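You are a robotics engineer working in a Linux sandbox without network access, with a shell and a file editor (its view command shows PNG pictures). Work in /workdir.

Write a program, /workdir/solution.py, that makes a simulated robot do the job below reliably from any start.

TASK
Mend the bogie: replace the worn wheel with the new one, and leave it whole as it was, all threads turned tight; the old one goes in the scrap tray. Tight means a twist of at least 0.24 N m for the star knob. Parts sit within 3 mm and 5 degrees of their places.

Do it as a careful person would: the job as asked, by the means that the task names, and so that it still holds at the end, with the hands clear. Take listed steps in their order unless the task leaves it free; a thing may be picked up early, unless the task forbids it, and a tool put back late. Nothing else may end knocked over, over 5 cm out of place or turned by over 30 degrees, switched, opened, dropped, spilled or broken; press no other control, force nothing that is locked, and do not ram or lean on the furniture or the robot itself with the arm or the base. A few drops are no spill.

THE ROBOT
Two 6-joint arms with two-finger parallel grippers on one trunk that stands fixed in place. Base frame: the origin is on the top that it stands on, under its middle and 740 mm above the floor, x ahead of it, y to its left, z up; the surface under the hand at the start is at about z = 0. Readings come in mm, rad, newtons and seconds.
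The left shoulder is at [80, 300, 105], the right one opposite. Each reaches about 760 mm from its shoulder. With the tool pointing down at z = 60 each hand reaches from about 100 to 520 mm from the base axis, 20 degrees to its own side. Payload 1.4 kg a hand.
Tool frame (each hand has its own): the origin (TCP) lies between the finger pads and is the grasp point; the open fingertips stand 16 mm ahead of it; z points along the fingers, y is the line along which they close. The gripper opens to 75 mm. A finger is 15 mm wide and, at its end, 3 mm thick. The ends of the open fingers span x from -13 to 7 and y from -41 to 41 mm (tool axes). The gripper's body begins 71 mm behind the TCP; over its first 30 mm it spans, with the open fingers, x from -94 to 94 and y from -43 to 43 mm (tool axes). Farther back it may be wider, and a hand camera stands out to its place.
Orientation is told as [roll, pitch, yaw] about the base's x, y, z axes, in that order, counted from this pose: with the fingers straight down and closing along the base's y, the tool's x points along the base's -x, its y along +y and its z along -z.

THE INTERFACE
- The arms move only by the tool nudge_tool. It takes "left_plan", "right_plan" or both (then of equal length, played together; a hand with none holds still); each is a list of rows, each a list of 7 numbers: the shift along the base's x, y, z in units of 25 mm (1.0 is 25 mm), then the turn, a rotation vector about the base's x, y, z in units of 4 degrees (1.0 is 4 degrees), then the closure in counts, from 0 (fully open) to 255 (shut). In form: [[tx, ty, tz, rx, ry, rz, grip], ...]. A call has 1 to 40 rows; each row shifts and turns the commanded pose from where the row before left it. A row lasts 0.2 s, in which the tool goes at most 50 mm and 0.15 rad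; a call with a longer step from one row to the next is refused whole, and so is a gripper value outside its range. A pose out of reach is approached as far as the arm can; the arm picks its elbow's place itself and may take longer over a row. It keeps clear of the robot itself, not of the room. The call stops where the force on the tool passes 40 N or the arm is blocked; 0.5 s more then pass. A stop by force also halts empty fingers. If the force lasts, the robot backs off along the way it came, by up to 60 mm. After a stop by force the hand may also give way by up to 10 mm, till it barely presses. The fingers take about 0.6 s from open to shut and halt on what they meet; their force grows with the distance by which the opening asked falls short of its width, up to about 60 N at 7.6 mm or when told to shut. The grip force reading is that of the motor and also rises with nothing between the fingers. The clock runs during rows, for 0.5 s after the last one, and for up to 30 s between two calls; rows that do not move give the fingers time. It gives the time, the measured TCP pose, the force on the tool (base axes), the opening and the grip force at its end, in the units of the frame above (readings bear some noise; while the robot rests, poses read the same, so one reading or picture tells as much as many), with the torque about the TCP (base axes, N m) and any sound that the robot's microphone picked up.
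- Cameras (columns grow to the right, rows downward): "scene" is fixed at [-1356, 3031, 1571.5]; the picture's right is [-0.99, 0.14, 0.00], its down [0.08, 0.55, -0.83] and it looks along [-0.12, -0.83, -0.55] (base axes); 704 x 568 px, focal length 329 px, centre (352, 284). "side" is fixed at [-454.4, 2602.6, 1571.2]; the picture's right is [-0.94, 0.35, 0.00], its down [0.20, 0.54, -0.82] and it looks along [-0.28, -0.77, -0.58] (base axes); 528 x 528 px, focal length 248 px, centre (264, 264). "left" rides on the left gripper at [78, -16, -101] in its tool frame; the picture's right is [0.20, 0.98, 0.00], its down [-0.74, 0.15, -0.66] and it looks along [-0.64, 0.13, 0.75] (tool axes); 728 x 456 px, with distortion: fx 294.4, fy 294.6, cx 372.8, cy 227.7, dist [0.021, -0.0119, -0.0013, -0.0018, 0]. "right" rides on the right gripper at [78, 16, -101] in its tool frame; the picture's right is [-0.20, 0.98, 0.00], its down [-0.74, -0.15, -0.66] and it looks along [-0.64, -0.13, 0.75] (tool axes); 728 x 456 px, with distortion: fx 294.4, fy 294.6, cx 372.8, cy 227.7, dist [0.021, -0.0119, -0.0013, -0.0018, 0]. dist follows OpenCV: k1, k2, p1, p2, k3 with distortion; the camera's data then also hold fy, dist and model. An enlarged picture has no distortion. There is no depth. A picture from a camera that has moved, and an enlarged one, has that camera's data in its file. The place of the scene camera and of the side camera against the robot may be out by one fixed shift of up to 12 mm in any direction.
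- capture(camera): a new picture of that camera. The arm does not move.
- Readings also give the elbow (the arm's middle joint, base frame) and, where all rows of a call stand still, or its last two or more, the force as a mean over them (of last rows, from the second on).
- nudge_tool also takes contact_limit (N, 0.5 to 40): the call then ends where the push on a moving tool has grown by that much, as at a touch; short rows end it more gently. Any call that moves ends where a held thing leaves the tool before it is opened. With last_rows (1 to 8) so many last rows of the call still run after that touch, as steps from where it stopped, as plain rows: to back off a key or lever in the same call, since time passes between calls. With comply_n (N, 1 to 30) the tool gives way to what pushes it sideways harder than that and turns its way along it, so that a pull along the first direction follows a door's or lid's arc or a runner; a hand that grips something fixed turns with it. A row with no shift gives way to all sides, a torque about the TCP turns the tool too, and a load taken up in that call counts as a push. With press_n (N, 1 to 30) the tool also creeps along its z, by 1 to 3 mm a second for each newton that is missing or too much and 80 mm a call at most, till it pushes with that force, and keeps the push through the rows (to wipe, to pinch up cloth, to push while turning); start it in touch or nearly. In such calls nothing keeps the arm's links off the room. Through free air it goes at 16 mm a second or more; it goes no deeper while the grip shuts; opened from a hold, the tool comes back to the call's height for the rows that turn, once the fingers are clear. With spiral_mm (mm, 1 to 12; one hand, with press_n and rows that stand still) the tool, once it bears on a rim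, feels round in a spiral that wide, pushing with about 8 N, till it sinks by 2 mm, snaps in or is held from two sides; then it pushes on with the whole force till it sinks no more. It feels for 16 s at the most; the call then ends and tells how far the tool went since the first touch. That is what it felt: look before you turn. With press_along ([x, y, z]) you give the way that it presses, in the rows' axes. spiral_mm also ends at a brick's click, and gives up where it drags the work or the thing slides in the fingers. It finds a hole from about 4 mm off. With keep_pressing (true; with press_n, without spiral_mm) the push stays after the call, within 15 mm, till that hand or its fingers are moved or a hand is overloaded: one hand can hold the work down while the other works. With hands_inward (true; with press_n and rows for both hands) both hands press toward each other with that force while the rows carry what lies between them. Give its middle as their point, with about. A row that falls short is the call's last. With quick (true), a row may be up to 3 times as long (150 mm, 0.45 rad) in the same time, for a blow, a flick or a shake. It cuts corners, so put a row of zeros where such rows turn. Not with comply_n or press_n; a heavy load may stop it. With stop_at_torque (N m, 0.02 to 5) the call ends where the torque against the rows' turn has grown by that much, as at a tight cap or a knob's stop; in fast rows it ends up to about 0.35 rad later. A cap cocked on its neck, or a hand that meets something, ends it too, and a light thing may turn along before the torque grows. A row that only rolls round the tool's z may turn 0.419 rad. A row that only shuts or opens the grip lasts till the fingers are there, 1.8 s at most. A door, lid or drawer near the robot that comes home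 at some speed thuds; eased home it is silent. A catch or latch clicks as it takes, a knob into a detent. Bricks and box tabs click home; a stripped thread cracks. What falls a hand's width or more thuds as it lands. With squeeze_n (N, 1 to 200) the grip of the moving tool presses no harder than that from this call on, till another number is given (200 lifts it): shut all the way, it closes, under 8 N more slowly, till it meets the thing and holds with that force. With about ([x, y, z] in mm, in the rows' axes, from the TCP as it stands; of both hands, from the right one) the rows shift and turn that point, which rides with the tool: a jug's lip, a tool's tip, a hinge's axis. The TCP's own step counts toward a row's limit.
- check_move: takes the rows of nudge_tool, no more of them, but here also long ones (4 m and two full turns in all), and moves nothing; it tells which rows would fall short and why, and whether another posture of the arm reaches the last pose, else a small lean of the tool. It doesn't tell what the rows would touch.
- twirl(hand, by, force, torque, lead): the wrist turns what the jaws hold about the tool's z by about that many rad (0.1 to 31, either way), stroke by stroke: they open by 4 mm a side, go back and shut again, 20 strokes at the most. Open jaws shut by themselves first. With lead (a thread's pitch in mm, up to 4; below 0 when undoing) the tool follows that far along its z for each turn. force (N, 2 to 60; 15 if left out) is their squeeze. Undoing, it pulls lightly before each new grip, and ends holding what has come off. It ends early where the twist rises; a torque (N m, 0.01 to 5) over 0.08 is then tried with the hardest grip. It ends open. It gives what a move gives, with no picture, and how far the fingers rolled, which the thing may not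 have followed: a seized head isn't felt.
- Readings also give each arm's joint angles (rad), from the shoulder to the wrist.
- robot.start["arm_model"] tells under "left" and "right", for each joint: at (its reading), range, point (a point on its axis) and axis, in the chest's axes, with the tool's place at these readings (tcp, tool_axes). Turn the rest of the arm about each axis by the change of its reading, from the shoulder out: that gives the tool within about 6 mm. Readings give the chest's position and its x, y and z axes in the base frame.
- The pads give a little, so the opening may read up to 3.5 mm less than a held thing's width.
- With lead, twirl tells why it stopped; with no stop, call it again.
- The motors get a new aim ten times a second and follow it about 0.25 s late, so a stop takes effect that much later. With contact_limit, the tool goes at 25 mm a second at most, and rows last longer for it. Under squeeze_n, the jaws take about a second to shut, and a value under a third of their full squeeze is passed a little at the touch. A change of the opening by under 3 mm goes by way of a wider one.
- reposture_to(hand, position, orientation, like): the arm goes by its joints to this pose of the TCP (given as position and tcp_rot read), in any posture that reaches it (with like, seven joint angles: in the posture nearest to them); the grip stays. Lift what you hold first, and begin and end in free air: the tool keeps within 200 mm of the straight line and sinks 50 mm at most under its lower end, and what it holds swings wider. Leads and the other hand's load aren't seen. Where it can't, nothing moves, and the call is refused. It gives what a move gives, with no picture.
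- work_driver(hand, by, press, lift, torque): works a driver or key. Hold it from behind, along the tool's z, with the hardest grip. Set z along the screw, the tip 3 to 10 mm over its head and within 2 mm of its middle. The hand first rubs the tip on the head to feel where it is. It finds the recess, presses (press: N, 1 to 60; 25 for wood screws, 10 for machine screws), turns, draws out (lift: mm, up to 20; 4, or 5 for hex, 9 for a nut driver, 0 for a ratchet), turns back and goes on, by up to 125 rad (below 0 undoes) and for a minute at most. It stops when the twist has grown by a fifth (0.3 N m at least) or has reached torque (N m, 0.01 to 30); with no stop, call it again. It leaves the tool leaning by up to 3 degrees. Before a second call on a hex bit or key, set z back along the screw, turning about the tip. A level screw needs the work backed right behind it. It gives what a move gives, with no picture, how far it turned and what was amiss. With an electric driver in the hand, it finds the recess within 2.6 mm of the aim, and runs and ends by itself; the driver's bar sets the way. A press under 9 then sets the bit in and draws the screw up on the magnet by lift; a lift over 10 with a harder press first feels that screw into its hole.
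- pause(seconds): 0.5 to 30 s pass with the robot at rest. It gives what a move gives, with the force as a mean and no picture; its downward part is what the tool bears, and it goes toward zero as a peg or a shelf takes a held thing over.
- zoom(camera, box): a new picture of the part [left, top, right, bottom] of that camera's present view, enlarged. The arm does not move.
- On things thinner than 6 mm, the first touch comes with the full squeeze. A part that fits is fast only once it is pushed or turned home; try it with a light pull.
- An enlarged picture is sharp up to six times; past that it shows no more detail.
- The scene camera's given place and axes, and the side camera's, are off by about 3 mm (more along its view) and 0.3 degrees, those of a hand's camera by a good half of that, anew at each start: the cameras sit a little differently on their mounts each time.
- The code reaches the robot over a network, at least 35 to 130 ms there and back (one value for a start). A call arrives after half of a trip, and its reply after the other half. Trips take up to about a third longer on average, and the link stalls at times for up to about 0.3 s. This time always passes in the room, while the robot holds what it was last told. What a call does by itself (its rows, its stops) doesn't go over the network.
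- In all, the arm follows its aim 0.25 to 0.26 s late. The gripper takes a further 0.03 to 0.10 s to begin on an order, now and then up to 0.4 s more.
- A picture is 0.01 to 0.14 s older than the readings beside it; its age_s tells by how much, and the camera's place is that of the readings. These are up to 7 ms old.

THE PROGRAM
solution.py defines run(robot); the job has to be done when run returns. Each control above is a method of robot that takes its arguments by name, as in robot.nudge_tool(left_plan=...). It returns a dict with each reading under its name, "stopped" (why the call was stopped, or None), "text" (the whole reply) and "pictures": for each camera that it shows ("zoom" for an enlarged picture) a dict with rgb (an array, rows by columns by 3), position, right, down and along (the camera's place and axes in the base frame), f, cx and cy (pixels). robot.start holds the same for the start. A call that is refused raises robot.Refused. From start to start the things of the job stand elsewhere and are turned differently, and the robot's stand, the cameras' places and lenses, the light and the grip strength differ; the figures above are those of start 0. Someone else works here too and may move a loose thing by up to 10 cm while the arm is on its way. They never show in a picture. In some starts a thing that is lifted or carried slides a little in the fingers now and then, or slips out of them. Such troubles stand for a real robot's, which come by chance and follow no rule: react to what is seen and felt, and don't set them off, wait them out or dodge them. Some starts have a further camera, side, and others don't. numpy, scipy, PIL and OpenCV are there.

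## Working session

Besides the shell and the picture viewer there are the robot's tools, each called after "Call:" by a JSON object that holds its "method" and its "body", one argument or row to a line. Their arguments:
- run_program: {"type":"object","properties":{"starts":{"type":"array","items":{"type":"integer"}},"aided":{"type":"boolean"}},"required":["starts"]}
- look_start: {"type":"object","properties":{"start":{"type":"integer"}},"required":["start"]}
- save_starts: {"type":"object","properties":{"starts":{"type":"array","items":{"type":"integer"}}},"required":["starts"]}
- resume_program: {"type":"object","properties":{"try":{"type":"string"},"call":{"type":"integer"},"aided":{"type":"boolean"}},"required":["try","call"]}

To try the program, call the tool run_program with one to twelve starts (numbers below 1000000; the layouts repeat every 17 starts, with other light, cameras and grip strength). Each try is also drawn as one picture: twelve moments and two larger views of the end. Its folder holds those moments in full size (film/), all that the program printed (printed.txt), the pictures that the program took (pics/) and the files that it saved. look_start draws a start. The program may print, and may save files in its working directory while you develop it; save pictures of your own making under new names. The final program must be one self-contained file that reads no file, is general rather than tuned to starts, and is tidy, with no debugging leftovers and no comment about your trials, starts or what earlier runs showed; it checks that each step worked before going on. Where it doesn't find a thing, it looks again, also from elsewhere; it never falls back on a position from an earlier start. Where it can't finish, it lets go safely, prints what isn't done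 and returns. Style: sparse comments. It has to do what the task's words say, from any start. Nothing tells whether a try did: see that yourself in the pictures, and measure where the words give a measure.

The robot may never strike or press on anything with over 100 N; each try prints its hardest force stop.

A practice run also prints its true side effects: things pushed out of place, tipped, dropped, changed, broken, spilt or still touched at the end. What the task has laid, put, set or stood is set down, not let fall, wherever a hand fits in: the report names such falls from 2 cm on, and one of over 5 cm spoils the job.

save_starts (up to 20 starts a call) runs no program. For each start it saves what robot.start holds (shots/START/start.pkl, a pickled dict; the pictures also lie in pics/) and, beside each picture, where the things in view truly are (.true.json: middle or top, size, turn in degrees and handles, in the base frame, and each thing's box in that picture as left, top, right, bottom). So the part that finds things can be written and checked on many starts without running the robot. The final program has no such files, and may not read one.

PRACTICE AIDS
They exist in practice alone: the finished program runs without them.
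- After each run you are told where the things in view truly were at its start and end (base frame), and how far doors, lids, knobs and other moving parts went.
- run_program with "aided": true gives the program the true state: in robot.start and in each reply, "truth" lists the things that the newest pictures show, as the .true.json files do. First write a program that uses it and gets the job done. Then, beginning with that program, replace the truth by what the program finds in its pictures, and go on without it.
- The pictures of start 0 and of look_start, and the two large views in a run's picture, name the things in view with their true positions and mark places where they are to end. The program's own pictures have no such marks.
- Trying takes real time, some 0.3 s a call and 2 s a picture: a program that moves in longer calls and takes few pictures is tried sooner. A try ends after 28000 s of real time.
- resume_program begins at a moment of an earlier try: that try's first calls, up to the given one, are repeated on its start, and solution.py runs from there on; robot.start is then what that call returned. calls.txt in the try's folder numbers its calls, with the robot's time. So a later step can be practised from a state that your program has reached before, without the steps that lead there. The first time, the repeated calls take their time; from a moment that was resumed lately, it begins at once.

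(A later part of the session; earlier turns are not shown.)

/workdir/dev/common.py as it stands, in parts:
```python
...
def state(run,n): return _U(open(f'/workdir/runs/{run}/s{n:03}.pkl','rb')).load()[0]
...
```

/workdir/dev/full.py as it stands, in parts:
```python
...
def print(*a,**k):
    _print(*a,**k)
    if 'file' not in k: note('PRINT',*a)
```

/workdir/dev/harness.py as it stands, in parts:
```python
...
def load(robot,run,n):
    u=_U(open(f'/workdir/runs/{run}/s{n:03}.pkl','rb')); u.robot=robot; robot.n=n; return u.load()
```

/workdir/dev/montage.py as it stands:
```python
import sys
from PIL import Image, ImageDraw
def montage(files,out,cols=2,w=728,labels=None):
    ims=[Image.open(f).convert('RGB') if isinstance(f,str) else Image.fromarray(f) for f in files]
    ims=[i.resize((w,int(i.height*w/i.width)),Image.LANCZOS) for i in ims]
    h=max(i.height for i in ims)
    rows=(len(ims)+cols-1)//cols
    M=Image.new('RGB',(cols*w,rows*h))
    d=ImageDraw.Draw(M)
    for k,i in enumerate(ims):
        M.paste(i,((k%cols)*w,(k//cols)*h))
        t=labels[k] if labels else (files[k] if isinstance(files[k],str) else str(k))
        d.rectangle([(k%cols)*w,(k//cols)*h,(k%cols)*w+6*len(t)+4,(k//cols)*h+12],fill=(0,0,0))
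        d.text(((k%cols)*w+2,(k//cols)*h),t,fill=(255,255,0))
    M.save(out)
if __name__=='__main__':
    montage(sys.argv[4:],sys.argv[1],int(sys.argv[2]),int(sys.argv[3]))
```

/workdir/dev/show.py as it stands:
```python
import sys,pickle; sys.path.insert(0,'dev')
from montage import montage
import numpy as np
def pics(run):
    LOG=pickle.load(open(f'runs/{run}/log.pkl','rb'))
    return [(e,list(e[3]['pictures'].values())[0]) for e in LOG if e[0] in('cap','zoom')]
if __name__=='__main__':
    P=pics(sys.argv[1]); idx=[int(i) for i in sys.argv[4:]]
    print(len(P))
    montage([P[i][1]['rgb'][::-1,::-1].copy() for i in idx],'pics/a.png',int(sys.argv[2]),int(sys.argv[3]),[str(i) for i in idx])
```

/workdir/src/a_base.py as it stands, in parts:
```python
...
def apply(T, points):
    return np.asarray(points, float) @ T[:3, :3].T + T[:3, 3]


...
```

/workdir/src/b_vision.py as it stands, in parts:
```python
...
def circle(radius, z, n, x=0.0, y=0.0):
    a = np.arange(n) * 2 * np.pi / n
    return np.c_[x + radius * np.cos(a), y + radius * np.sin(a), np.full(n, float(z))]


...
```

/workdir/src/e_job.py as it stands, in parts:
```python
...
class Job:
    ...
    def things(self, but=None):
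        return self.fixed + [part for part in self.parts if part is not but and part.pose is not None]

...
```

```bash
cd /workdir && cat src/b_vision.py src/c_shapes.py
```

```text
# ---------------------------------------------------------------- pictures

MAT, GREY, BLACK, YELLOW, ORANGE, BROWN, RED = range(7)
# Mean and spread of log(r/g), log(b/g) and log brightness, with the mat as the white balance.
COLOURS = np.array([
    [[-0.29, -0.21, -0.15], [0.06, 0.06, 0.45]],
    [[-0.02, -0.09, 0.35], [0.06, 0.08, 0.35]],
    [[-0.02, -0.10, -0.95], [0.08, 0.11, 0.42]],
    [[0.20, -1.45, 0.45], [0.08, 0.38, 0.40]],
    [[0.60, -1.40, 0.50], [0.11, 0.33, 0.40]],
    [[0.27, -0.44, -0.20], [0.06, 0.09, 0.40]],
    [[1.25, -0.20, 0.40], [0.33, 0.12, 0.40]]], np.float32)


class View:
    """A picture without distortion, with its camera's pose and each pixel's colour classes."""

    def __init__(self, picture):
        self.f, self.centre = picture["f"], np.array([picture["cx"], picture["cy"]]) - 0.5
        axes = np.array([picture["right"], picture["down"], picture["along"]]).T
        self.camera = pose(picture["position"], Rotation.from_matrix(axes).as_matrix())
        rgb = np.ascontiguousarray(picture["rgb"], np.float32)
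        if "dist" in picture:
            K = np.array([[self.f, 0, self.centre[0]], [0, self.f, self.centre[1]], [0, 0, 1]])
            lens = K.copy()
            lens[1, 1] = picture["fy"]
            maps = cv2.initUndistortRectifyMap(lens, np.array(picture["dist"], float), None, K,
                                               rgb.shape[1::-1], cv2.CV_32FC1)
            rgb = cv2.remap(rgb, *maps, cv2.INTER_LINEAR, borderMode=cv2.BORDER_REPLICATE)
        self.size, self.anchored = np.array(rgb.shape[1::-1]), False
        self.rgb = cv2.GaussianBlur(rgb, (0, 0), 0.7)
        log = np.log(cv2.GaussianBlur(rgb, (0, 0), 1.0) + 10)
        tone = np.dstack([log[..., 0] - log[..., 1], log[..., 2] - log[..., 1], log.max(2)])
        green = (tone[..., 0] + tone[..., 1] < -0.25) & (tone[..., 0] < -0.06) & (tone[..., 2] > 4.2)
        mat = np.median(tone[green], axis=0) if green.sum() > 3000 else np.float32([-0.2, -0.21, 4.8])
        tone += np.float32([-0.3, -0.22, 0]) - mat
        odds = np.dstack([(1 + (((tone - mean) / spread) ** 2).sum(2) / 8) ** -5.5 / spread.prod()
                          for mean, spread in COLOURS])
        self.classes = odds / (odds.sum(2, keepdims=True) + 1e-20)

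    def project(self, points):
        c = apply(inv(self.camera), points)
        return c[..., :2] / np.maximum(c[..., 2:], 1e-3) * self.f + self.centre

    def rays(self, pixels):
        xy = (np.asarray(pixels, float) - self.centre) / self.f
        return unit(np.concatenate([xy, np.ones_like(xy[..., :1])], -1) @ self.camera[:3, :3].T)

    def at_height(self, pixels, z):
        rays, eye = self.rays(pixels), self.camera[:3, 3]
        return eye + rays * (z - eye[2]) / np.minimum(rays[..., 2:], -1e-3)

    def shows(self, pixels, margin=0):
        return np.all((pixels >= margin) & (pixels <= self.size - 1 - margin), axis=-1)

    def chance(self, pixels, colour):
        uv = np.clip(np.rint(pixels), 0, self.size - 1).astype(int)
        return self.classes[uv[..., 1], uv[..., 0], colour]

    def sample(self, pixels):
        return cv2.remap(self.rgb, pixels.astype(np.float32), None, cv2.INTER_LINEAR,
                         borderMode=cv2.BORDER_REPLICATE)


# ---------------------------------------------------------------- shapes

class Solid:
    """A convex piece. Each row of edges is a point, its tangent and the radius of the rounding."""

    def __init__(self, colour, corners, edges, slack=0.3):
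        self.colour, self.edges, self.slack = colour, np.vstack(edges), slack
        self.corners = np.array(corners, float)
        self.planes = np.unique(ConvexHull(self.corners).equations.round(4), axis=0)

    def hit(self, eye, rays, shrink=0.0):
        """How far each ray goes before it enters, and whether it does so through an end face."""
        speed = rays @ self.planes[:, :3].T + 1e-12
        reach = -(self.planes[:, :3] @ eye + self.planes[:, 3] + shrink) / speed
        entries = np.where(speed < 0, reach, -np.inf)
        enter, leave = entries.max(1), np.where(speed > 0, reach, np.inf).min(1)
        end_face = np.abs(self.planes[entries.argmax(1), 2]) > 0.95
        return np.where((enter < leave) & (enter > 0), enter, np.inf), end_face


def line(a, b, radius=0.0, step=2.0):
    a, b = np.array(a, float), np.array(b, float)
    n = max(1, int(norm(b - a) / step))
    points = a + (np.arange(n)[:, None] + 0.5) / n * (b - a)
    return np.vstack([np.c_[points, np.tile(np.r_[unit(b - a), r], (n, 1))] for r in {radius, -radius}])


def loop(points):
    tangents = unit(np.roll(points, -1, 0) - np.roll(points, 1, 0))
    return np.c_[points, tangents, np.zeros(len(points))]


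def circle(radius, z, n, x=0.0, y=0.0):
    a = np.arange(n) * 2 * np.pi / n
    return np.c_[x + radius * np.cos(a), y + radius * np.sin(a), np.full(n, float(z))]


def box(colour, xs, ys, zs, radius=0.0):
    low, high = np.array([xs, ys, zs], float).T
    picks = np.array(list(np.ndindex(2, 2, 2)), bool)
    inner = np.where(picks, high - radius, low + radius)
    edges = [line(inner[i], inner[i | bit], radius) for i in range(8) for bit in (1, 2, 4) if not i & bit]
    return Solid(colour, np.where(picks, high, low), edges, 0.3 + 0.45 * radius)


def disc(colour, radius, z0, z1, x=0.0, y=0.0):
    n = int(16 + 2.5 * radius)
    edges = [loop(circle(radius, z1, n, x, y))]
    if abs(z1 - z0) > 0.7:
        edges += [loop(circle(radius, z0, n, x, y)), line((x, y, z0), (x, y, z1), radius, 1.5)]
    return Solid(colour, np.vstack([circle(radius, z, 24, x, y) for z in (z0, z1)]), edges)


class Body:
    """Solids that move together."""

    def __init__(self, solids, place):
        self.solids, self.pose, self.spread = solids, place, None

    @property
    def xy(self):
        return self.pose[:2, 3]

    def corners(self):
        return apply(self.pose, np.vstack([s.corners for s in self.solids]))


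# ---------------------------------------------------------------- matching shapes to pictures

def cast(bodies, eye, rays, shrunk=False):
    """For each ray: distance, colour, end face or not, and index of the first body met."""
    n = len(rays)
    depth, colour, face, owner = np.full(n, np.inf), np.full(n, MAT), np.zeros(n, bool), np.full(n, -1)
    for index, body in enumerate(bodies):
        origin, local = apply(inv(body.pose), eye), rays @ body.pose[:3, :3]
        for solid in body.solids:
            d, end_face = solid.hit(origin, local, solid.slack if shrunk else 0.0)
            near = d < depth
            depth[near], colour[near], face[near], owner[near] = d[near], solid.colour, end_face[near], index
    return depth, colour, face, owner


def outline(view, body, others):
    """The body's visible edge points, their normals, the colours either side, and which lie on its silhouette."""
    eye, bodies = view.camera[:3, 3], [body] + list(others)
    edges = np.vstack([s.edges for s in body.solids])
    slack = np.concatenate([np.full(len(s.edges), s.slack) for s in body.solids])
    own = np.concatenate([np.full(len(s.edges), s.colour) for s in body.solids])
    points = apply(body.pose, edges[:, :3])
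    across = unit(np.cross(edges[:, 3:6] @ body.pose[:3, :3].T, points - eye))
    points = points + across * edges[:, 6:]
    keep = view.shows(view.project(points), 4)
    keep[keep] = cast(bodies, eye, unit(points[keep] - eye), True)[0] > norm(points[keep] - eye) - 0.3
    points, across, own = points[keep], across[keep], own[keep]
    step = across * (slack[keep, None] + 0.4)
    a, b = (cast(bodies, eye, unit(points + s * step - eye)) for s in (-1, 1))
    distance = norm(points - eye)
    keep = (a[1] != b[1]) | ((a[2] != b[2]) & (edges[keep, 6] == 0) & (a[3] == b[3]))
    keep &= ((a[3] == 0) & (a[1] == own)) | ((b[3] == 0) & (b[1] == own))
    keep &= ~((a[2] | b[2]) & (a[3] == b[3]) & (np.abs(unit(points - eye) @ body.pose[:3, 2]) < 0.25))
    for side in (a, b):
        keep &= ((side[3] == 0) & (side[1] == own)) | (side[0] > distance - 3)
    return points[keep], across[keep], a[1][keep], b[1][keep], (a[3] != b[3])[keep]


def match(view, points, across, before, after, reach):
    """Seeks each edge within reach pixels along its normal: pixels found, normals and weights."""
    pixels = view.project(points)
    along = unit(view.project(points + 0.1 * np.cross(across, unit(points - view.camera[:3, 3]))) - pixels)
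    normals = along[:, ::-1] * (1, -1)
    normals *= np.sign(((view.project(points + 0.1 * across) - pixels) * normals).sum(1))[:, None]
    step, side = max(0.5, reach / 20), 6
    half = int(round(reach / step))
    offsets = np.arange(-half - side, half + side + 1) * step
    track = pixels[:, None] + offsets[:, None] * normals[:, None]
    rgb = sum(view.sample(track + s * along[:, None]) for s in (-1.5, 0, 1.5)) / 3
    slope = np.gradient(rgb, axis=1) / min(step, 1.0)
    strength = norm(slope)
    pa, pb = view.chance(track, before[:, None]), view.chance(track, after[:, None])
    pa, pb = (np.where((c == MAT)[:, None], 0.6 * p + 0.4 * (1 - q), p)
              for c, p, q in ((before, pa, pb), (after, pb, pa)))
    inner = np.arange(side, side + 2 * half + 1)
    agree = (np.mean([pa[:, inner - k] for k in range(2, side + 1)], 0)
             * np.mean([pb[:, inner + k] for k in range(2, side + 1)], 0))
    score = np.sqrt(strength[:, inner]) * agree * np.exp(-0.5 * (offsets[inner] / reach) ** 2)
    rows = np.arange(len(points))
    best = score.argmax(1)
    weights = np.clip(agree[rows, best] * 3, 0, 1) * (agree[rows, best] > 0.08)
    weights *= (before != after) | (reach < 4)
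    best = best + side
    best += np.array([strength[rows, best + k] for k in range(-2, 3)]).argmax(0) - 2
    left, mid, right = (strength[rows, best + k] for k in (-1, 0, 1))
    fine = np.clip(0.5 * (right - left) / np.maximum(2 * mid - left - right, 1e-3), -1, 1)
    weights *= np.clip((mid - 3) / 10, 0, 1)
    return pixels + (offsets[best] + fine * step)[:, None] * normals, normals, weights


def track(view, body, others, spread, reaches=(16, 8, 4, 2.5)):
    """Moves the body onto its edges in the picture and gives the share of its silhouette that fits.

    spread is the covariance of its pose along and about its own axes, in mm and rad."""
    prior, share, body.spread = body.pose, 0.0, spread
    stiffness = np.linalg.inv(spread)
    for reach in reaches:
        points, across, before, after, outer = outline(view, body, others)
        if len(points) < 12:
            return 0.0
        found, normals, weights = match(view, points, across, before, after, reach)
        local = apply(inv(body.pose), points)
        for scale in np.geomspace(reach, max(0.5, reach / 6), 6):
            pixels = view.project(apply(body.pose, local))
            miss = ((found - pixels) * normals).sum(1)
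            slope = np.array([((view.project(apply(body.pose, local + 0.01 * e)) - pixels) * normals).sum(1)
                              for e in np.eye(3)]).T / 0.01
            J = np.c_[slope, np.cross(local, slope)]
            w = weights / (1 + (miss / scale) ** 2) ** 2 / (1 + 1.5 * scale) ** 2
            off = between(np.eye(4), inv(prior) @ body.pose)
            body.spread = np.linalg.inv(J.T @ (J * w[:, None]) + stiffness)
            move = body.spread @ (J.T @ (w * miss) - stiffness @ off)
            body.pose = body.pose @ pose(move[:3], rot(move[3:]))
        share = np.sum(outer & (np.abs(miss) < max(1.2, reach / 3)) & (weights > 0.1)) / max(outer.sum(), 1)
        body.debug = (local, found, normals, weights, miss, before, after)
    return share


# ---------------------------------------------------------------- the things of the job
# Each has its origin under its middle. The bogie's x runs through the studs, its y toward the back wall.

STUD_X, STUD_TOP = 48.0, 76.5
WHEEL_SEAT, GUARD_SEAT, KNOB_SEAT = 25.0, 52.0, 62.0


def frame_shape():
    solids = [box(GREY, (-95.7, 95.7), (-22, 50), (0, 18), 1.5), box(GREY, (-96, 96), (44, 50), (10, 45.8), 1.5),
              box(YELLOW, (-60, 60), (-22.2, -21), (2.5, 15))]
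    for s in (-1, 1):
        solids += [box(BLACK, sorted((s * 83.5, s * 125.2)), (4.6, 25.9), (18, 26.4), 1.5),
                   box(BLACK, sorted((s * 115, s * 125.2)), (4.6, 25.9), (0, 20), 1.5),
                   disc(GREY, 8.8, 26.8, 27.4, s * 104.4, 15.2),
                   disc(GREY, 6, 18, GUARD_SEAT, s * STUD_X), disc(GREY, 3.8, 50, STUD_TOP, s * STUD_X)]
    return solids


def wheel_shape(colour):
    return [disc(colour, 26, 2.3, 23.7), disc(GREY, 16.7, 0, 26), disc(BLACK, 14.2, 25.4, 26.05),
            disc(GREY, 9.5, 25.5, 26.1)]


def guard_shape():
    return [box(YELLOW, (-70, 70), (-13, 13), (0, 10)), box(YELLOW, (-15.9, 15.9), (-6.9, 6.9), (6, 26), 1.5),
            disc(MAT, 4.6, 9.5, 10.05, -STUD_X), disc(MAT, 4.6, 9.5, 10.05, STUD_X)]


def knob_shape():
    radius = 15.58 - 1.25 * np.cos(np.arange(72) * np.pi / 6)
    low, high = circle(radius, 5.6, 72), circle(radius, 17, 72)
    return [Solid(BLACK, np.vstack([low, high]), [loop(low), loop(high)], 1.0)]


def tray_shape():
    whole, walls = (-65, 65), ((-65, -61.5), (61.5, 65))
    return ([box(RED, whole, whole, (0, 4), 1.5)] + [box(RED, wall, (-62, 62), (0, 35), 1.5) for wall in walls]
            + [box(RED, (-62, 62), wall, (0, 35), 1.5) for wall in walls])


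def robot_shape():
    """The trunk's post and the feet of both arms."""
    return [disc(GREY, 55, 0, 250), disc(BLACK, 50, 0, 150, 60, 300), disc(BLACK, 50, 0, 150, 60, -300)]


def hand_shape(width):
    """The fingers at this opening, and the gripper's body, in the tool frame."""
    sections = [(15.7, 5.8, -6.1, 2.8), (-12.0, 6.35, -27.7, 7.4), (-50.0, 6.8, -60.0, 22.8), (-75.0, 8.0, -90.0, 36.0)]
    solids = [Solid(BLACK, box(BLACK, (-94, 12), (-70, 70), (-150, -58)).corners, [np.zeros((0, 7))])]
    for s in (-1, 1):
        rings = [np.array([(front, 0, z), (front, s * thick, z), (back, s * 2.8, z), (back, 0, z)])
                 + (0, s * width / 2, 0) for z, front, back, thick in sections]
        for a, b, sides in zip(rings, rings[1:], ((0, 1, 3), (0, 1), ())):
            edges = [np.zeros((0, 7))] + [line(a[i], b[i], 0, 1.0) for i in sides]
            if a is rings[0]:
                edges += [line(a[i], a[i - 1], 0, 0.5) for i in (0, 1)]
            solids.append(Solid(BLACK, np.vstack([a, b]), edges))
    return solids


def likeness(view, body, others):
    """The share of the body that is in sight, and how well it and its surroundings have the right colours."""
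    corners = view.project(body.corners())
    low, high = corners.min(0), corners.max(0)
    if np.any(high - low > 5 * view.size):
        return 0.0, 0.0, 0.0
    ticks = np.linspace(-0.1, 1.1, 36)
    pixels = low + (high - low) * np.dstack(np.meshgrid(ticks, ticks)).reshape(-1, 2)
    eye, rays = view.camera[:3, 3], view.rays(pixels)
    whole = cast([body], eye, rays)[3] == 0
    _, colour, _, owner = cast([body] + list(others), eye, rays)
    chance = view.chance(pixels, colour)
    own, around = view.shows(pixels) & (owner == 0), view.shows(pixels) & (owner != 0)
    if not own.any():
        return 0.0, 0.0, 0.0
    return own.sum() / whole.sum(), chance[own].mean(), chance[around].mean() if around.any() else 1.0


def patches(view, colour, hidden_by=()):
    """The pixels of each patch of a colour that no known body accounts for, largest first."""
    mask = (view.classes[..., colour] > 0.5).astype(np.uint8)
    for body in hidden_by:
        for solid in body.solids:
            corners = apply(body.pose, solid.corners)
            if solid.colour == colour and apply(inv(view.camera), corners)[:, 2].min() > 1:
                hull = cv2.convexHull(np.clip(view.project(corners), -2e4, 2e4).astype(np.int32))
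                cv2.fillConvexPoly(mask, hull, 0)
                cv2.polylines(mask, [hull], True, 0, 5)
    mask = cv2.morphologyEx(mask, cv2.MORPH_OPEN, np.ones((3, 3), np.uint8))
    count, labels, stats, _ = cv2.connectedComponentsWithStats(mask)
    order = sorted(range(1, count), key=lambda i: -stats[i, cv2.CC_STAT_AREA])
    return [np.argwhere(labels == i)[:, ::-1] for i in order[:14] if stats[i, cv2.CC_STAT_AREA] > 40]


def footprints(view, colour, height, lengths, hidden_by):
    """Middle and direction of each patch that, taken to lie at this height, has a length in the given range."""
    for pixels in patches(view, colour, hidden_by):
        points = view.at_height(pixels, height)[:, :2].astype(np.float32)
        middle, sides, angle = cv2.minAreaRect(points)
        if lengths[0] < max(sides) < lengths[1] and norm(middle - view.camera[:2, 3]) < 850:
            yield middle, np.radians(angle) + (np.pi / 2 if sides[1] > sides[0] else 0)


def best_fit(view, guesses, others, spread, reaches):
    """The guess that fits the picture best once it is tracked, and its score."""
    best, best_score = None, 0.0
    for body in guesses:
        if likeness(view, body, others)[2] < 0.25:
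            continue
        share = track(view, body, others, spread, reaches)
        seen, colours, mat = likeness(view, body, others)
        score = share * colours * min(1.0, seen / 0.8) * min(1.0, mat / 0.5)
        if score > best_score:
            best, best_score = body, score
    return best, best_score


def placed(solids, T):
    """The same solids, moved."""
    return [Solid(s.colour, apply(T, s.corners),
                  [np.c_[apply(T, s.edges[:, :3]), s.edges[:, 3:6] @ T[:3, :3].T, s.edges[:, 6]]], s.slack)
            for s in solids]


def bogie_shape(worn_side):
    solids = frame_shape() + placed(guard_shape(), flat(0, 0, GUARD_SEAT))
    for s in (-1, 1):
        solids += placed(wheel_shape(BROWN if s == worn_side else ORANGE)[:2], flat(s * STUD_X, 0, WHEEL_SEAT))
        solids += placed(knob_shape(), flat(s * STUD_X, 0, KNOB_SEAT))
    return solids


def find_bogie(view, hand):
    """The whole bogie in a picture: its body, its score and the side of the worn wheel."""
    shape, spread = bogie_shape(0), doubt(40, 40, 30, 0.07, 0.07, 0.3)
    guesses = [Body(shape, flat(*middle, 0, yaw + flip))
               for middle, yaw in footprints(view, YELLOW, 62, (60, 230), [hand]) for flip in (0, np.pi)]
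    body, _ = best_fit(view, guesses, [hand], spread, (30, 20, 12, 6))
    if body is None:
        return None, 0.0, 0
    side = max((-1, 1), key=lambda s: likeness(view, Body(bogie_shape(s), body.pose), [hand])[1])
    return *best_fit(view, [Body(bogie_shape(side), body.pose)], [hand], spread, (12, 6, 4, 2.5)), side



def joined(bodies, origin):
    return Body([s for body in bodies for s in placed(body.solids, inv(origin) @ body.pose)], origin)


def hand_points(width):
    """Points all over the fingers, the gripper's body and the camera."""
    fingers = [np.linspace(s.corners[:4], s.corners[4:], 6).reshape(-1, 3) for s in hand_shape(width)[1:]]
    body = [(x, y, -71) for x in np.linspace(-94, 94, 9) for y in (-43, -15, 15, 43)]
    return np.vstack(fingers + [body, [(110, y, -100) for y in (-35, 0, 35)]])


def clearance(points, bodies):
    """How near the points come to the bodies."""
    gaps = [np.inf]
    for body in bodies:
        local = apply(inv(body.pose), points)
        gaps += [(local @ s.planes[:, :3].T + s.planes[:, 3]).max(1).min() for s in body.solids]
    return min(gaps)
```

```bash
cd /workdir && for f in dev/full.py dev/harness.py dev/common.py dev/ed.py dev/lg.py dev/mv.py dev/sh.py dev/mk.sh dev/t8.py dev/z4.py; do echo "=== $f"; cat $f; done; ls runs | tail -30; df -h /workdir | tail -1
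```

```text
=== dev/full.py

RESUME=None
_track=track; _best=best_fit; R=None; CUR={}
def track(view,body,others,spread,reaches=(16,8,4,2.5)):
    sh=_track(view,body,others,spread,reaches); body.share=sh
    if CUR.get('n')!=R.n: CUR.update(n=R.n,b=[])
    CUR['b'].append(body); overlay(view,CUR['b'],f'o{R.n:03}.jpg'); return sh
def note(*a):
    with open('trace.txt','a') as f: print(R.n,*a,file=f)
def best_fit(*a):
    b,sc=_best(*a); CUR['score']=(round(float(sc),2),round(float(getattr(b,'share',0)),2),len(a[1])); return b,sc
def pz(T): return f'{T[:3,3].round(1)} yaw {np.degrees(yaw_of(T)):.1f} tilt {np.degrees(tilt_of(T)):.1f}' if T is not None else None
def wrapm(cls,name,after):
    f=getattr(cls,name)
    def g(s,*a,**k):
        pre=(R.n,a[0].tool if a and isinstance(a[0],Arm) else None); r=f(s,*a,**k); after(s,r,pre,*a,**k); return r
    setattr(cls,name,g)
def near(p): return [t[1:] for t in truth(R,p.name.split()[-1]) if p.pose is None or norm(t[1][:2]-p.xy)<45]
wrapm(Job,'look',lambda s,r,pre,arm,box=None: note('look',arm.side[0],r.anchored,round(getattr(CUR['b'][-1],'share',0),2),(between(pre[1],arm.tool)*DEG).round(1)))
wrapm(Job,'confirm',lambda s,r,pre,arm,v,p,*a: note('  confirm',p.name,r,CUR['score'],pz(p.pose),near(p)))
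wrapm(Job,'find',lambda s,r,pre,arm,v,p,*a: note('  find',p.name,r,CUR['score'],pz(p.pose),near(p)))
wrapm(Job,'turn',lambda s,r,pre,k,*a,**kw: note('turn',r,R.last['clock'],'over',round(k.over_seat(),2),'spin',round(s.spin(k),2),(between(s.on_knob(k,s.spin(k)),s.arm.tool)*DEG).round(1),s.arm.force,s.arm.torque[2],s.arm.width,near(k)))
wrapm(Arm,'settle',lambda s,r,pre,T,*a,**k: R.n>pre[0] and note('  settle',r,R.n-pre[0],(between(T,s.tool)*DEG).round(1)))
def _fl(s,r,pre,path,opening=None,touching=False,**k):
    if path and not touching:
        with open('lag.txt','a') as f: _print(R.n,s.side[0],'miss',((s.q-path[-1])*1000).round(),'lag',(s.lag*1000).round(),'aim',((s.aim-s.q)*1000).round(),between(s.truly(path[-1])[0],s.tool)[:3].round(1),k,file=f)
wrapm(Arm,'follow',_fl)
wrapm(Job,'line_up',lambda s,r,pre,p,rim,tol: note('  line_up',R.n-pre[0],(between(rim,p.pose)*DEG).round(1)))
wrapm(Job,'ease_over',lambda s,r,pre,p,rim,tol: note('  eased',R.n-pre[0],(between(rim,p.pose)*DEG).round(1),s.arm.force))
def run(robot):
    global R
    R=robot=Rec(robot); t0=time.time(); job=None
    try:
        if RESUME: job,first=load(robot,*RESUME)
        else:
            job=Job(robot); job.find_bogie(); note('flaws',job.arm.flaws*np.r_[[1000]*12,1,1,1]); job.search(job.new,job.tray); first=0
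        for i,(step,part,words) in enumerate(job.steps()):
            if i<first: continue
            dump(robot,(job,i)); note('STEP',words); job.attempt(step,part)
        print('done')
    except Failed as e: print('FAILED',e,robot.n)
    finally:
        robot.save(); print('real',round(time.time()-t0),'cpu',round(time.process_time()))
    job.arm.held=None; job.back_off(job.arm); job.retire(job.arm)
_print=print
def print(*a,**k):
    _print(*a,**k)
    if 'file' not in k: note('PRINT',*a)
=== dev/harness.py

# ---- dev harness
import pickle, time, os, sys
np.set_printoptions(precision=2,suppress=True,linewidth=190)
DEG=np.array([1,1,1,57.3,57.3,57.3])
STD=('clock','left_','right_','chest','left joints','right joints')
class Rec:
    def __init__(s,robot): s._r=robot; s.start=robot.start; s.Refused=robot.Refused; s.log=[]; s.n=0; s.verbose=False
    def __getattr__(s,name):
        if name.startswith('__'): raise AttributeError(name)
        def f(**kw):
            t0=time.time(); r=getattr(s._r,name)(**kw); s.n+=1; r['real']=time.time()-t0
            r2=dict(r); r2['pictures']={k:{**v,'rgb':cv2.imencode('.png',v['rgb'])[1]} for k,v in r['pictures'].items()}
            s.log.append((s.n,name,kw,r2)); s.last=r
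            ex=[l for l in r['text'].split('\n') if l and not l.startswith(STD)]
            if name not in('capture','zoom') and (ex or r['stopped']): print(f'  [{s.n}]',' | '.join(ex).replace('; the commanded pose is now the measured one','').replace('hand out of reach, approached as far as the arm can','')[:200])
            return r
        return f
    def save(s): pickle.dump(s.log,open('log.pkl','wb'))
def brief(a): return f'tool {a.tool[:3,3]} tilt {np.degrees(unrot(a.tool[:3,:3]@FINGERS_DOWN))} F {a.force} w {a.width} lag {((a.aim-a.q)*1000).round()}'
def truth(robot,*names):
    return [(t['name'],t['centre'],t['yaw'],t['tilt']) for t in robot.last.get('truth',[]) if 'centre' in t and any(n in t['name'] for n in names)]
def overlay(v,bodies,name):
    im=v.rgb.clip(0,255).astype('u1')
    for b in bodies:
        if not hasattr(b,'debug'): continue
        local,found,normals,w,miss=b.debug[:5]
        for p,m,ww in zip(found-normals*miss[:,None],miss,w):
            q=tuple(int(x) for x in np.clip(p*16,-1e6,1e6))
            cv2.circle(im,q,12,(0,0,255) if ww<.1 else (0,255,255) if abs(m)<1.2 else (255,0,255),-1,cv2.LINE_AA,4)
    cv2.imwrite(name,im[::-1,::-1,::-1])

class _P(pickle.Pickler):
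    def persistent_id(s,o):
        if isinstance(o,Rec): return 'robot'
        if (isinstance(o,type) or callable(o) and hasattr(o,'__code__')) and globals().get(getattr(o,'__name__',''))is o and o.__module__==__name__: return o.__name__
class _U(pickle.Unpickler):
    def persistent_load(s,n): return s.robot if n=='robot' else globals()[n]
def dump(robot,obj):
    with open(f's{robot.n:03}.pkl','wb') as f: _P(f).dump(obj)
def load(robot,run,n):
    u=_U(open(f'/workdir/runs/{run}/s{n:03}.pkl','rb')); u.robot=robot; robot.n=n; return u.load()
=== dev/common.py
import sys,pickle,glob,time,json,os; sys.path.insert(0,'/workdir/dev')
for _f in sorted(glob.glob('/workdir/src/*.py')): exec(compile(open(_f).read(),_f,'exec'))
from show import pics
from montage import montage
np.set_printoptions(precision=2,suppress=True,linewidth=170)
def draw(v,bodies,s=1.0):
    im=cv2.resize(v.rgb.clip(0,255).astype('u1'),None,fx=s,fy=s,interpolation=cv2.INTER_CUBIC)
    for b in bodies:
        if not hasattr(b,'debug'): continue
        local,found,normals,w,miss=b.debug[:5]
        for p,m,ww in zip(v.project(apply(b.pose,local)),miss,w):
            q=tuple(int(x) for x in np.clip(((p+.5)*s-.5)*16,-1e6,1e6))
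            cv2.circle(im,q,14,(0,0,255) if ww<.1 else (0,255,255) if abs(m)<1.2 else (255,0,255),-1,cv2.LINE_AA,4)
    return im[::-1,::-1].copy()
def toolp(r,h): return pose(r[h+'_position'],Rotation.from_euler('xyz',r[h+'_tcp_rot']).as_matrix()@FINGERS_DOWN)
DEG=np.array([1,1,1,57.3,57.3,57.3])
class FakeRobot:
    def __init__(s,start=0): s.start=pickle.load(open(f'/workdir/shots/{start}/start.pkl','rb'))
def log(run): return pickle.load(open(f'/workdir/runs/{run}/log.pkl','rb'))
def pic_of(e):
    p=dict(list(e[3]['pictures'].values())[0]); p['rgb']=cv2.imdecode(p['rgb'],1); return p
class _U(pickle.Unpickler):
    def persistent_load(s,n): return None if n=='robot' else globals()[n]
def state(run,n): return _U(open(f'/workdir/runs/{run}/s{n:03}.pkl','rb')).load()[0]
def view_at(arm,e):
    arm.note(e[3]) if arm.side+'_position' in e[3] else None
    v=View(pic_of(e)); v.camera=arm.tool@arm.mount; return v
def pz(T): return f'{T[:3,3].round(2)} rot {np.degrees(unrot(T[:3,:3])).round(2)}'
=== dev/ed.py
def sub(f,a,b):
    f='/workdir/'+f; s=open(f).read(); assert s.count(a)==1,(f,a,s.count(a)); open(f,'w').write(s.replace(a,b))
A,V,S,D,J='src/a_base.py','src/b_vision.py','src/c_shapes.py','src/d_arm.py','src/e_job.py'
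def meth(f,name,new):
    import re
    f='/workdir/'+f; s=open(f).read(); m=list(re.finditer(r'^( *)def '+name+r'\(',s,re.M)); assert len(m)==1,(name,len(m)); m=m[0]
    e=re.compile(r'\n+ {0,%d}\S'%len(m.group(1))).search(s,m.end()); end=e.start() if e else len(s)-1
    if not new: open(f,'w').write(s[:m.start()].rstrip('\n')+s[end:]); return
    open(f,'w').write(s[:m.start()]+new.strip('\n')+s[end:])
=== dev/lg.py
from common import *
run=sys.argv[1]; a,b=int(sys.argv[2]),int(sys.argv[3]); rows=len(sys.argv)>4
for n,name,kw,r in log(run):
    if a<=n<=b:
        h='right' if 'right_plan' in kw else 'left'
        pl=kw.get(h+'_plan')
        if h+'_position' not in r: print(n,name); continue
        print(n,name,len(pl) if pl else '',{k:v for k,v in kw.items() if 'plan' not in k},r['clock'],r[h+'_position'],np.array(r[h+'_joint angles'])[[0,1,3,4,5,6]].round(3).tolist(),r[h+'_ft_force'],r[h+'_ft_torque'][2],r[h+'_width'],r['stopped'] or '')
        if rows and pl: print(np.array(pl)*[25,25,25,4,4,4,1])
=== dev/mv.py
from common import *
# when did things move (truth)
for run in sys.argv[2:]:
    last=None
    for n,name,kw,r in log(run):
        t=[(t['centre'],t['yaw'],t['tilt']) for t in r.get('truth',[]) if 'centre' in t and t['name']==sys.argv[1]]
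        if t and t!=last: print(run,n,r.get('clock'),t); last=t
=== dev/sh.py
from common import *
L={e[0]:e for e in log(sys.argv[1]) if e[3]['pictures']}
idx=[int(i) for i in sys.argv[4:]]
montage([pic_of(L[i])['rgb'][::-1,::-1].copy() for i in idx],'pics/a.png',int(sys.argv[2]),int(sys.argv[3]),[str(i) for i in idx])
=== dev/mk.sh
#!/bin/bash
cd /workdir; if [ -z "$1" ]; then cat src/*.py > solution.py; else cat src/*.py dev/harness.py "$@" > solution.py; fi; python3 -m py_compile solution.py && rm -rf __pycache__
=== dev/t8.py
from common import *
C={k:[] for k in range(7)}; KEEP=[]
for s in range(int(sys.argv[1]),int(sys.argv[2])):
    P=pics(f'00{8+s//8}_start{s}'); o=[]
    for i,(e,p) in enumerate(P):
        v=View(p); hand=Body(hand_shape(75),toolp(e[2],'left'))
        b,sc,side=find_bogie(v,hand)
        tr=[t for q in P for t in q[0][3]['truth'] if t['name']=='wheel guard'][0]
        B=flat(*tr['centre'][:2],0,np.radians(tr['yaw']))
        if b is None: o.append('-'); continue
        d=between(hand.pose,B@inv(b.pose)@hand.pose)
        o.append(f'{sc:.2f}/{side}/{norm(d[:3]):.0f}/{norm(d[3:])*57.3:.1f}')
        if sc>.5 and norm(d[:3])<20: KEEP.append((s,i,B@inv(b.pose)@v.camera,B))
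    print(s,'  '.join(o),flush=True)
pickle.dump(KEEP,open(f'dev/keep{sys.argv[1]}.pkl','wb'))
=== dev/z4.py
def run(robot):
    global R
    R=robot; job=Job(robot); arm=job.arm
    arm.move(job.outward(arm,-0.7,260,100)); out=[]
    t0=time.time()
    for b in (-2.0,-1.57,-1.1,-0.6,0.3):
      for z in (24,70,130):
        s=f'b {b} z {z}: '
        for spin in (-1.9,-1.3,-.7,0,.7,1.3,1.9):
            rs=np.arange(200,60,-8.)
            qs=[arm.posture(job.outward(arm,bb,r,z,sp)) for bb,r,sp in [(-.7,200,spin/2),(-.7,200,spin),((b-.7)/2,200,spin)]+[(b,r,spin) for r in rs]]
            k=([q is None for q in qs]+[True]).index(True); qs=qs[:k]
            last=arm.forward(arm.aim)[0]; rows=[]
            for q in qs:
                T=arm.forward(q)[0]; d=between(last,T); last=T; rows.append(np.r_[d[:3]/25,np.degrees(d[3:])/4].tolist()+[0])
            t=robot.check_move(left_plan=rows)['text']
            if not out: _print(t)
            import re
            m=re.search(r'row (\d+)',t); out.append((b,z,spin,t))
            s+=f'{int(200-8*(int(m.group(1))-4)):4}{"b" if "body" in t else "?"}' if m else f' ({int(rs[k-4])})'
        _print(s)
    _print(time.time()-t0); pickle.dump(out,open('cm.pkl','wb'))
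009_start8
009_start9
010_start0
011_start0
012_start0
012_start17
012_start34
012_start51
013_start0
014_start0
015_start0
016_start0
017_start0
018_start0
019_start0
019_start2
019_start3
019_start4
020_start0
020_start2
020_start3
020_start8
021_start0
022_start0
023_start0
024_start0
024_start2
024_start3
024_start8
025_start0
/dev/vda        252G  3.1G   79G   4% /
```

```bash
cd /workdir && export OMP_NUM_THREADS=1; ls runs/024_start3 | head -80 | tr '\n' ' '; echo; tail -30 runs/024_start3/printed.txt; python3 dev/mv.py 'wheel guard' 024_start0 | tail -8; cat runs/025_start0/printed.txt | tail -30
```

```text
calls.txt film film.png lag.txt log.pkl o003.jpg o005.jpg o007.jpg o009.jpg o011.jpg o012.jpg o014.jpg o016.jpg o018.jpg o040.jpg o042.jpg o045.jpg o047.jpg o069.jpg o071.jpg o074.jpg o076.jpg o080.jpg o082.jpg o085.jpg o087.jpg o091.jpg o093.jpg o095.jpg o098.jpg o101.jpg o103.jpg o105.jpg o107.jpg o109.jpg o113.jpg o115.jpg o118.jpg o121.jpg o125.jpg o128.jpg o130.jpg o132.jpg o135.jpg o138.jpg o142.jpg o144.jpg o148.jpg o151.jpg o153.jpg o158.jpg o162.jpg o164.jpg o168.jpg o171.jpg o173.jpg o177.jpg o179.jpg o208.jpg o210.jpg o215.jpg o218.jpg o220.jpg o224.jpg o226.jpg o268.jpg o270.jpg o272.jpg o274.jpg o282.jpg pics printed.txt s016.pkl s045.pkl s074.pkl s085.pkl s098.pkl s142.pkl s162.pkl s208.pkl 
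  [202] nudge_tool stopped in row 5 (left hand): the torque grew by the amount asked; the commanded pose is now the measured one stopped in row 5 (left hand): the torque grew by the amount asked; the commanded pose is now the measured one
  [242] nudge_tool stopped in row 37 (left hand): the torque grew by the amount asked; the commanded pose is now the measured one stopped in row 37 (left hand): the torque grew by the amount asked; the commanded pose is now the measured one
  [247] nudge_tool stopped in row 29 (left hand): the torque grew by the amount asked; the commanded pose is now the measured one stopped in row 29 (left hand): the torque grew by the amount asked; the commanded pose is now the measured one
  [261] nudge_tool stopped in row 8 (left hand): the torque grew by the amount asked; the commanded pose is now the measured one stopped in row 8 (left hand): the torque grew by the amount asked; the commanded pose is now the measured one
trouble: the left knob isn't seen on its stud
  [276] nudge_tool stopped in row 4 (left hand): the torque grew by the amount asked; the commanded pose is now the measured one stopped in row 4 (left hand): the torque grew by the amount asked; the commanded pose is now the measured one
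done
real 913 cpu 39
024_start0 5 None [([259.0, 200.0, 65.0], -90.0, 0)]
024_start0 91 265.0 [([260.0, 199.0, 97.0], -90.0, 1)]
024_start0 92 None [([260.0, 200.0, 97.0], -90.0, 1)]
024_start0 93 270.5 [([115.0, 145.0, 27.0], -90.0, 1)]
024_start0 94 None [([115.0, 145.0, 26.0], -90.0, 1)]
024_start0 95 272.8 [([114.0, 145.0, 13.0], -90.0, 1)]
024_start0 96 274.5 [([113.0, 145.0, 13.0], -90.0, 0)]
024_start0 134 None [([45.0, 137.0, 13.0], -79.0, 0)]
left hand would fall short: row 10, 11, 12, 13, 14, 15, 16, 17, 18, 19, 20, 21 (row 10: the arm would meet the robot's body; short by 6.0 mm and 0.0 rad; no clear posture reaches the last pose from here)
b -2.0 z 24:  152b 200b 200b 200b 200b 200b 168b
b -2.0 z 70:  136b 200b 200b 200b 200b 200b 128b
b -2.0 z 130:  (152) (128) 200b 200b 200b (128) (152)
b -1.57 z 24:  168b 200b 200b 200b 128b 160b 168b
b -1.57 z 70:  152b 200b 128b 200b 128b 152b 152b
b -1.57 z 130:  (152) (128) (112) (104) (112) (128) (152)
b -1.1 z 24:  168b 152b 136b 160b  88b 128b 144b
b -1.1 z 70:  128b 136b 128b 128b  88b 120b 136b
b -1.1 z 130:  (152) (128) (112) (104) (112) (128) (152)
b -0.6 z 24:  136b 120b 128b 152b  88b 120b 128b
b -0.6 z 70:  128b 120b 104b 128b  88b 120b 128b
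b -0.6 z 130:  (152) (128) (112) (104) (112) (128) (152)
b 0.3 z 24:  136b 120b 128b 152b  88b 120b 136b
b 0.3 z 70:  128b 112b 104b 128b  88b 120b 128b
b 0.3 z 130:  (152) (128) (112) (104) (112) (128) (152)
50.71336650848389
```

View /workdir/start0/pics/000_left.png

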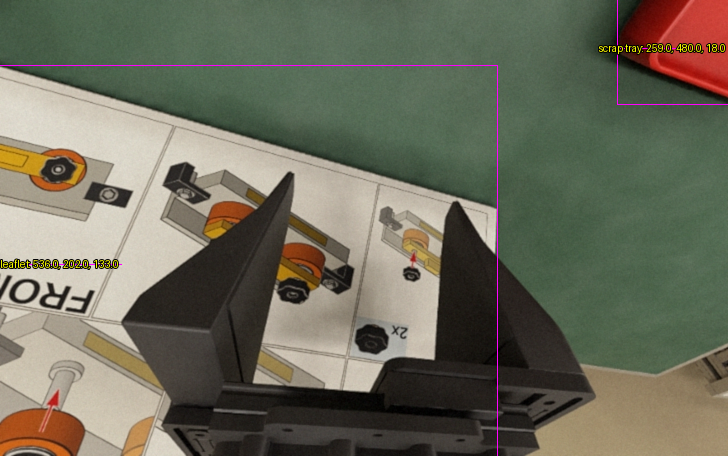

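```bash
cd /workdir && export OMP_NUM_THREADS=1; cat > dev/map.py <<'E'
from common import *
def mapimg(job,extra=()):
    S=0.5; im=np.full((int(900*S),int(1400*S),3),60,np.uint8)
    P=lambda p:(int((700-p[1])*S),int((800-p[0])*S))
    for c in job.cells[job.bare]: cv2.circle(im,P(c),3,(60,130,80),-1)
    for b in job.things()+[job.trunk]+list(extra):
        for s in b.solids:
            h=cv2.convexHull(np.array([P(c) for c in apply(b.pose,s.corners)]))
            cv2.fillConvexPoly(im,h,[(60,130,80),(170,170,170),(10,10,10),(230,200,0),(240,120,0),(120,80,40),(220,30,30)][s.colour])
    for a in job.arms:
        for r in (170,300,420): cv2.circle(im,P(a.shoulder),int(r*S),(255,255,255),1)
    return im
if __name__=='__main__':
    ims=[]
    for run in sys.argv[1:]:
        n=sorted(int(f[-7:-4]) for f in glob.glob(f'/workdir/runs/{run}/s*.pkl'))
        ims.append(mapimg(state(run,n[min(3,len(n)-1)])))
    montage(ims,'pics/a.png',2,700,sys.argv[1:])
E
python3 dev/map.py 024_start0 024_start2 024_start3 024_start8; python3 - <<'E'
import json,glob
for s in (0,2,8,13,4):
    seen={}
    for f in glob.glob(f'/workdir/shots/{s}/pics/*.true.json'):
        d=json.load(open(f))
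        for t in (d if isinstance(d,list) else d.get('things',d)):
            if isinstance(t,dict): seen[t['name']]={k:v for k,v in t.items() if k not in('box','name')}
    for k,v in seen.items():
        if s==0 or 'leaf' in k or 'mat' in k: print(s,k,v)
E
```

```text
0 scrap tray {'centre': [259.0, 480.0, 18.0], 'size': [130.0, 130.0, 35.0], 'yaw': -90.0, 'tilt': 0, 'foot_top_z': [0.0, 35.0]}
0 leaflet {'centre': [536.0, 202.0, 133.0], 'size': [420.0, 193.0, 265.0], 'yaw': -93.0, 'tilt': 0, 'foot_top_z': [0.0, 265.0]}
2 leaflet {'centre': [427.0, -123.0, 133.0], 'size': [420.0, 193.0, 265.0], 'yaw': -171.0, 'tilt': 0, 'foot_top_z': [0.0, 265.0]}
8 leaflet {'centre': [638.0, 0.0, 133.0], 'size': [420.0, 193.0, 265.0], 'yaw': -147.0, 'tilt': 0, 'foot_top_z': [0.0, 265.0]}
13 leaflet {'centre': [494.0, 202.0, 133.0], 'size': [420.0, 193.0, 265.0], 'yaw': -83.0, 'tilt': 0, 'foot_top_z': [0.0, 265.0]}
4 leaflet {'centre': [638.0, 241.0, 133.0], 'size': [420.0, 193.0, 265.0], 'yaw': -83.0, 'tilt': 0, 'foot_top_z': [0.0, 265.0]}
```

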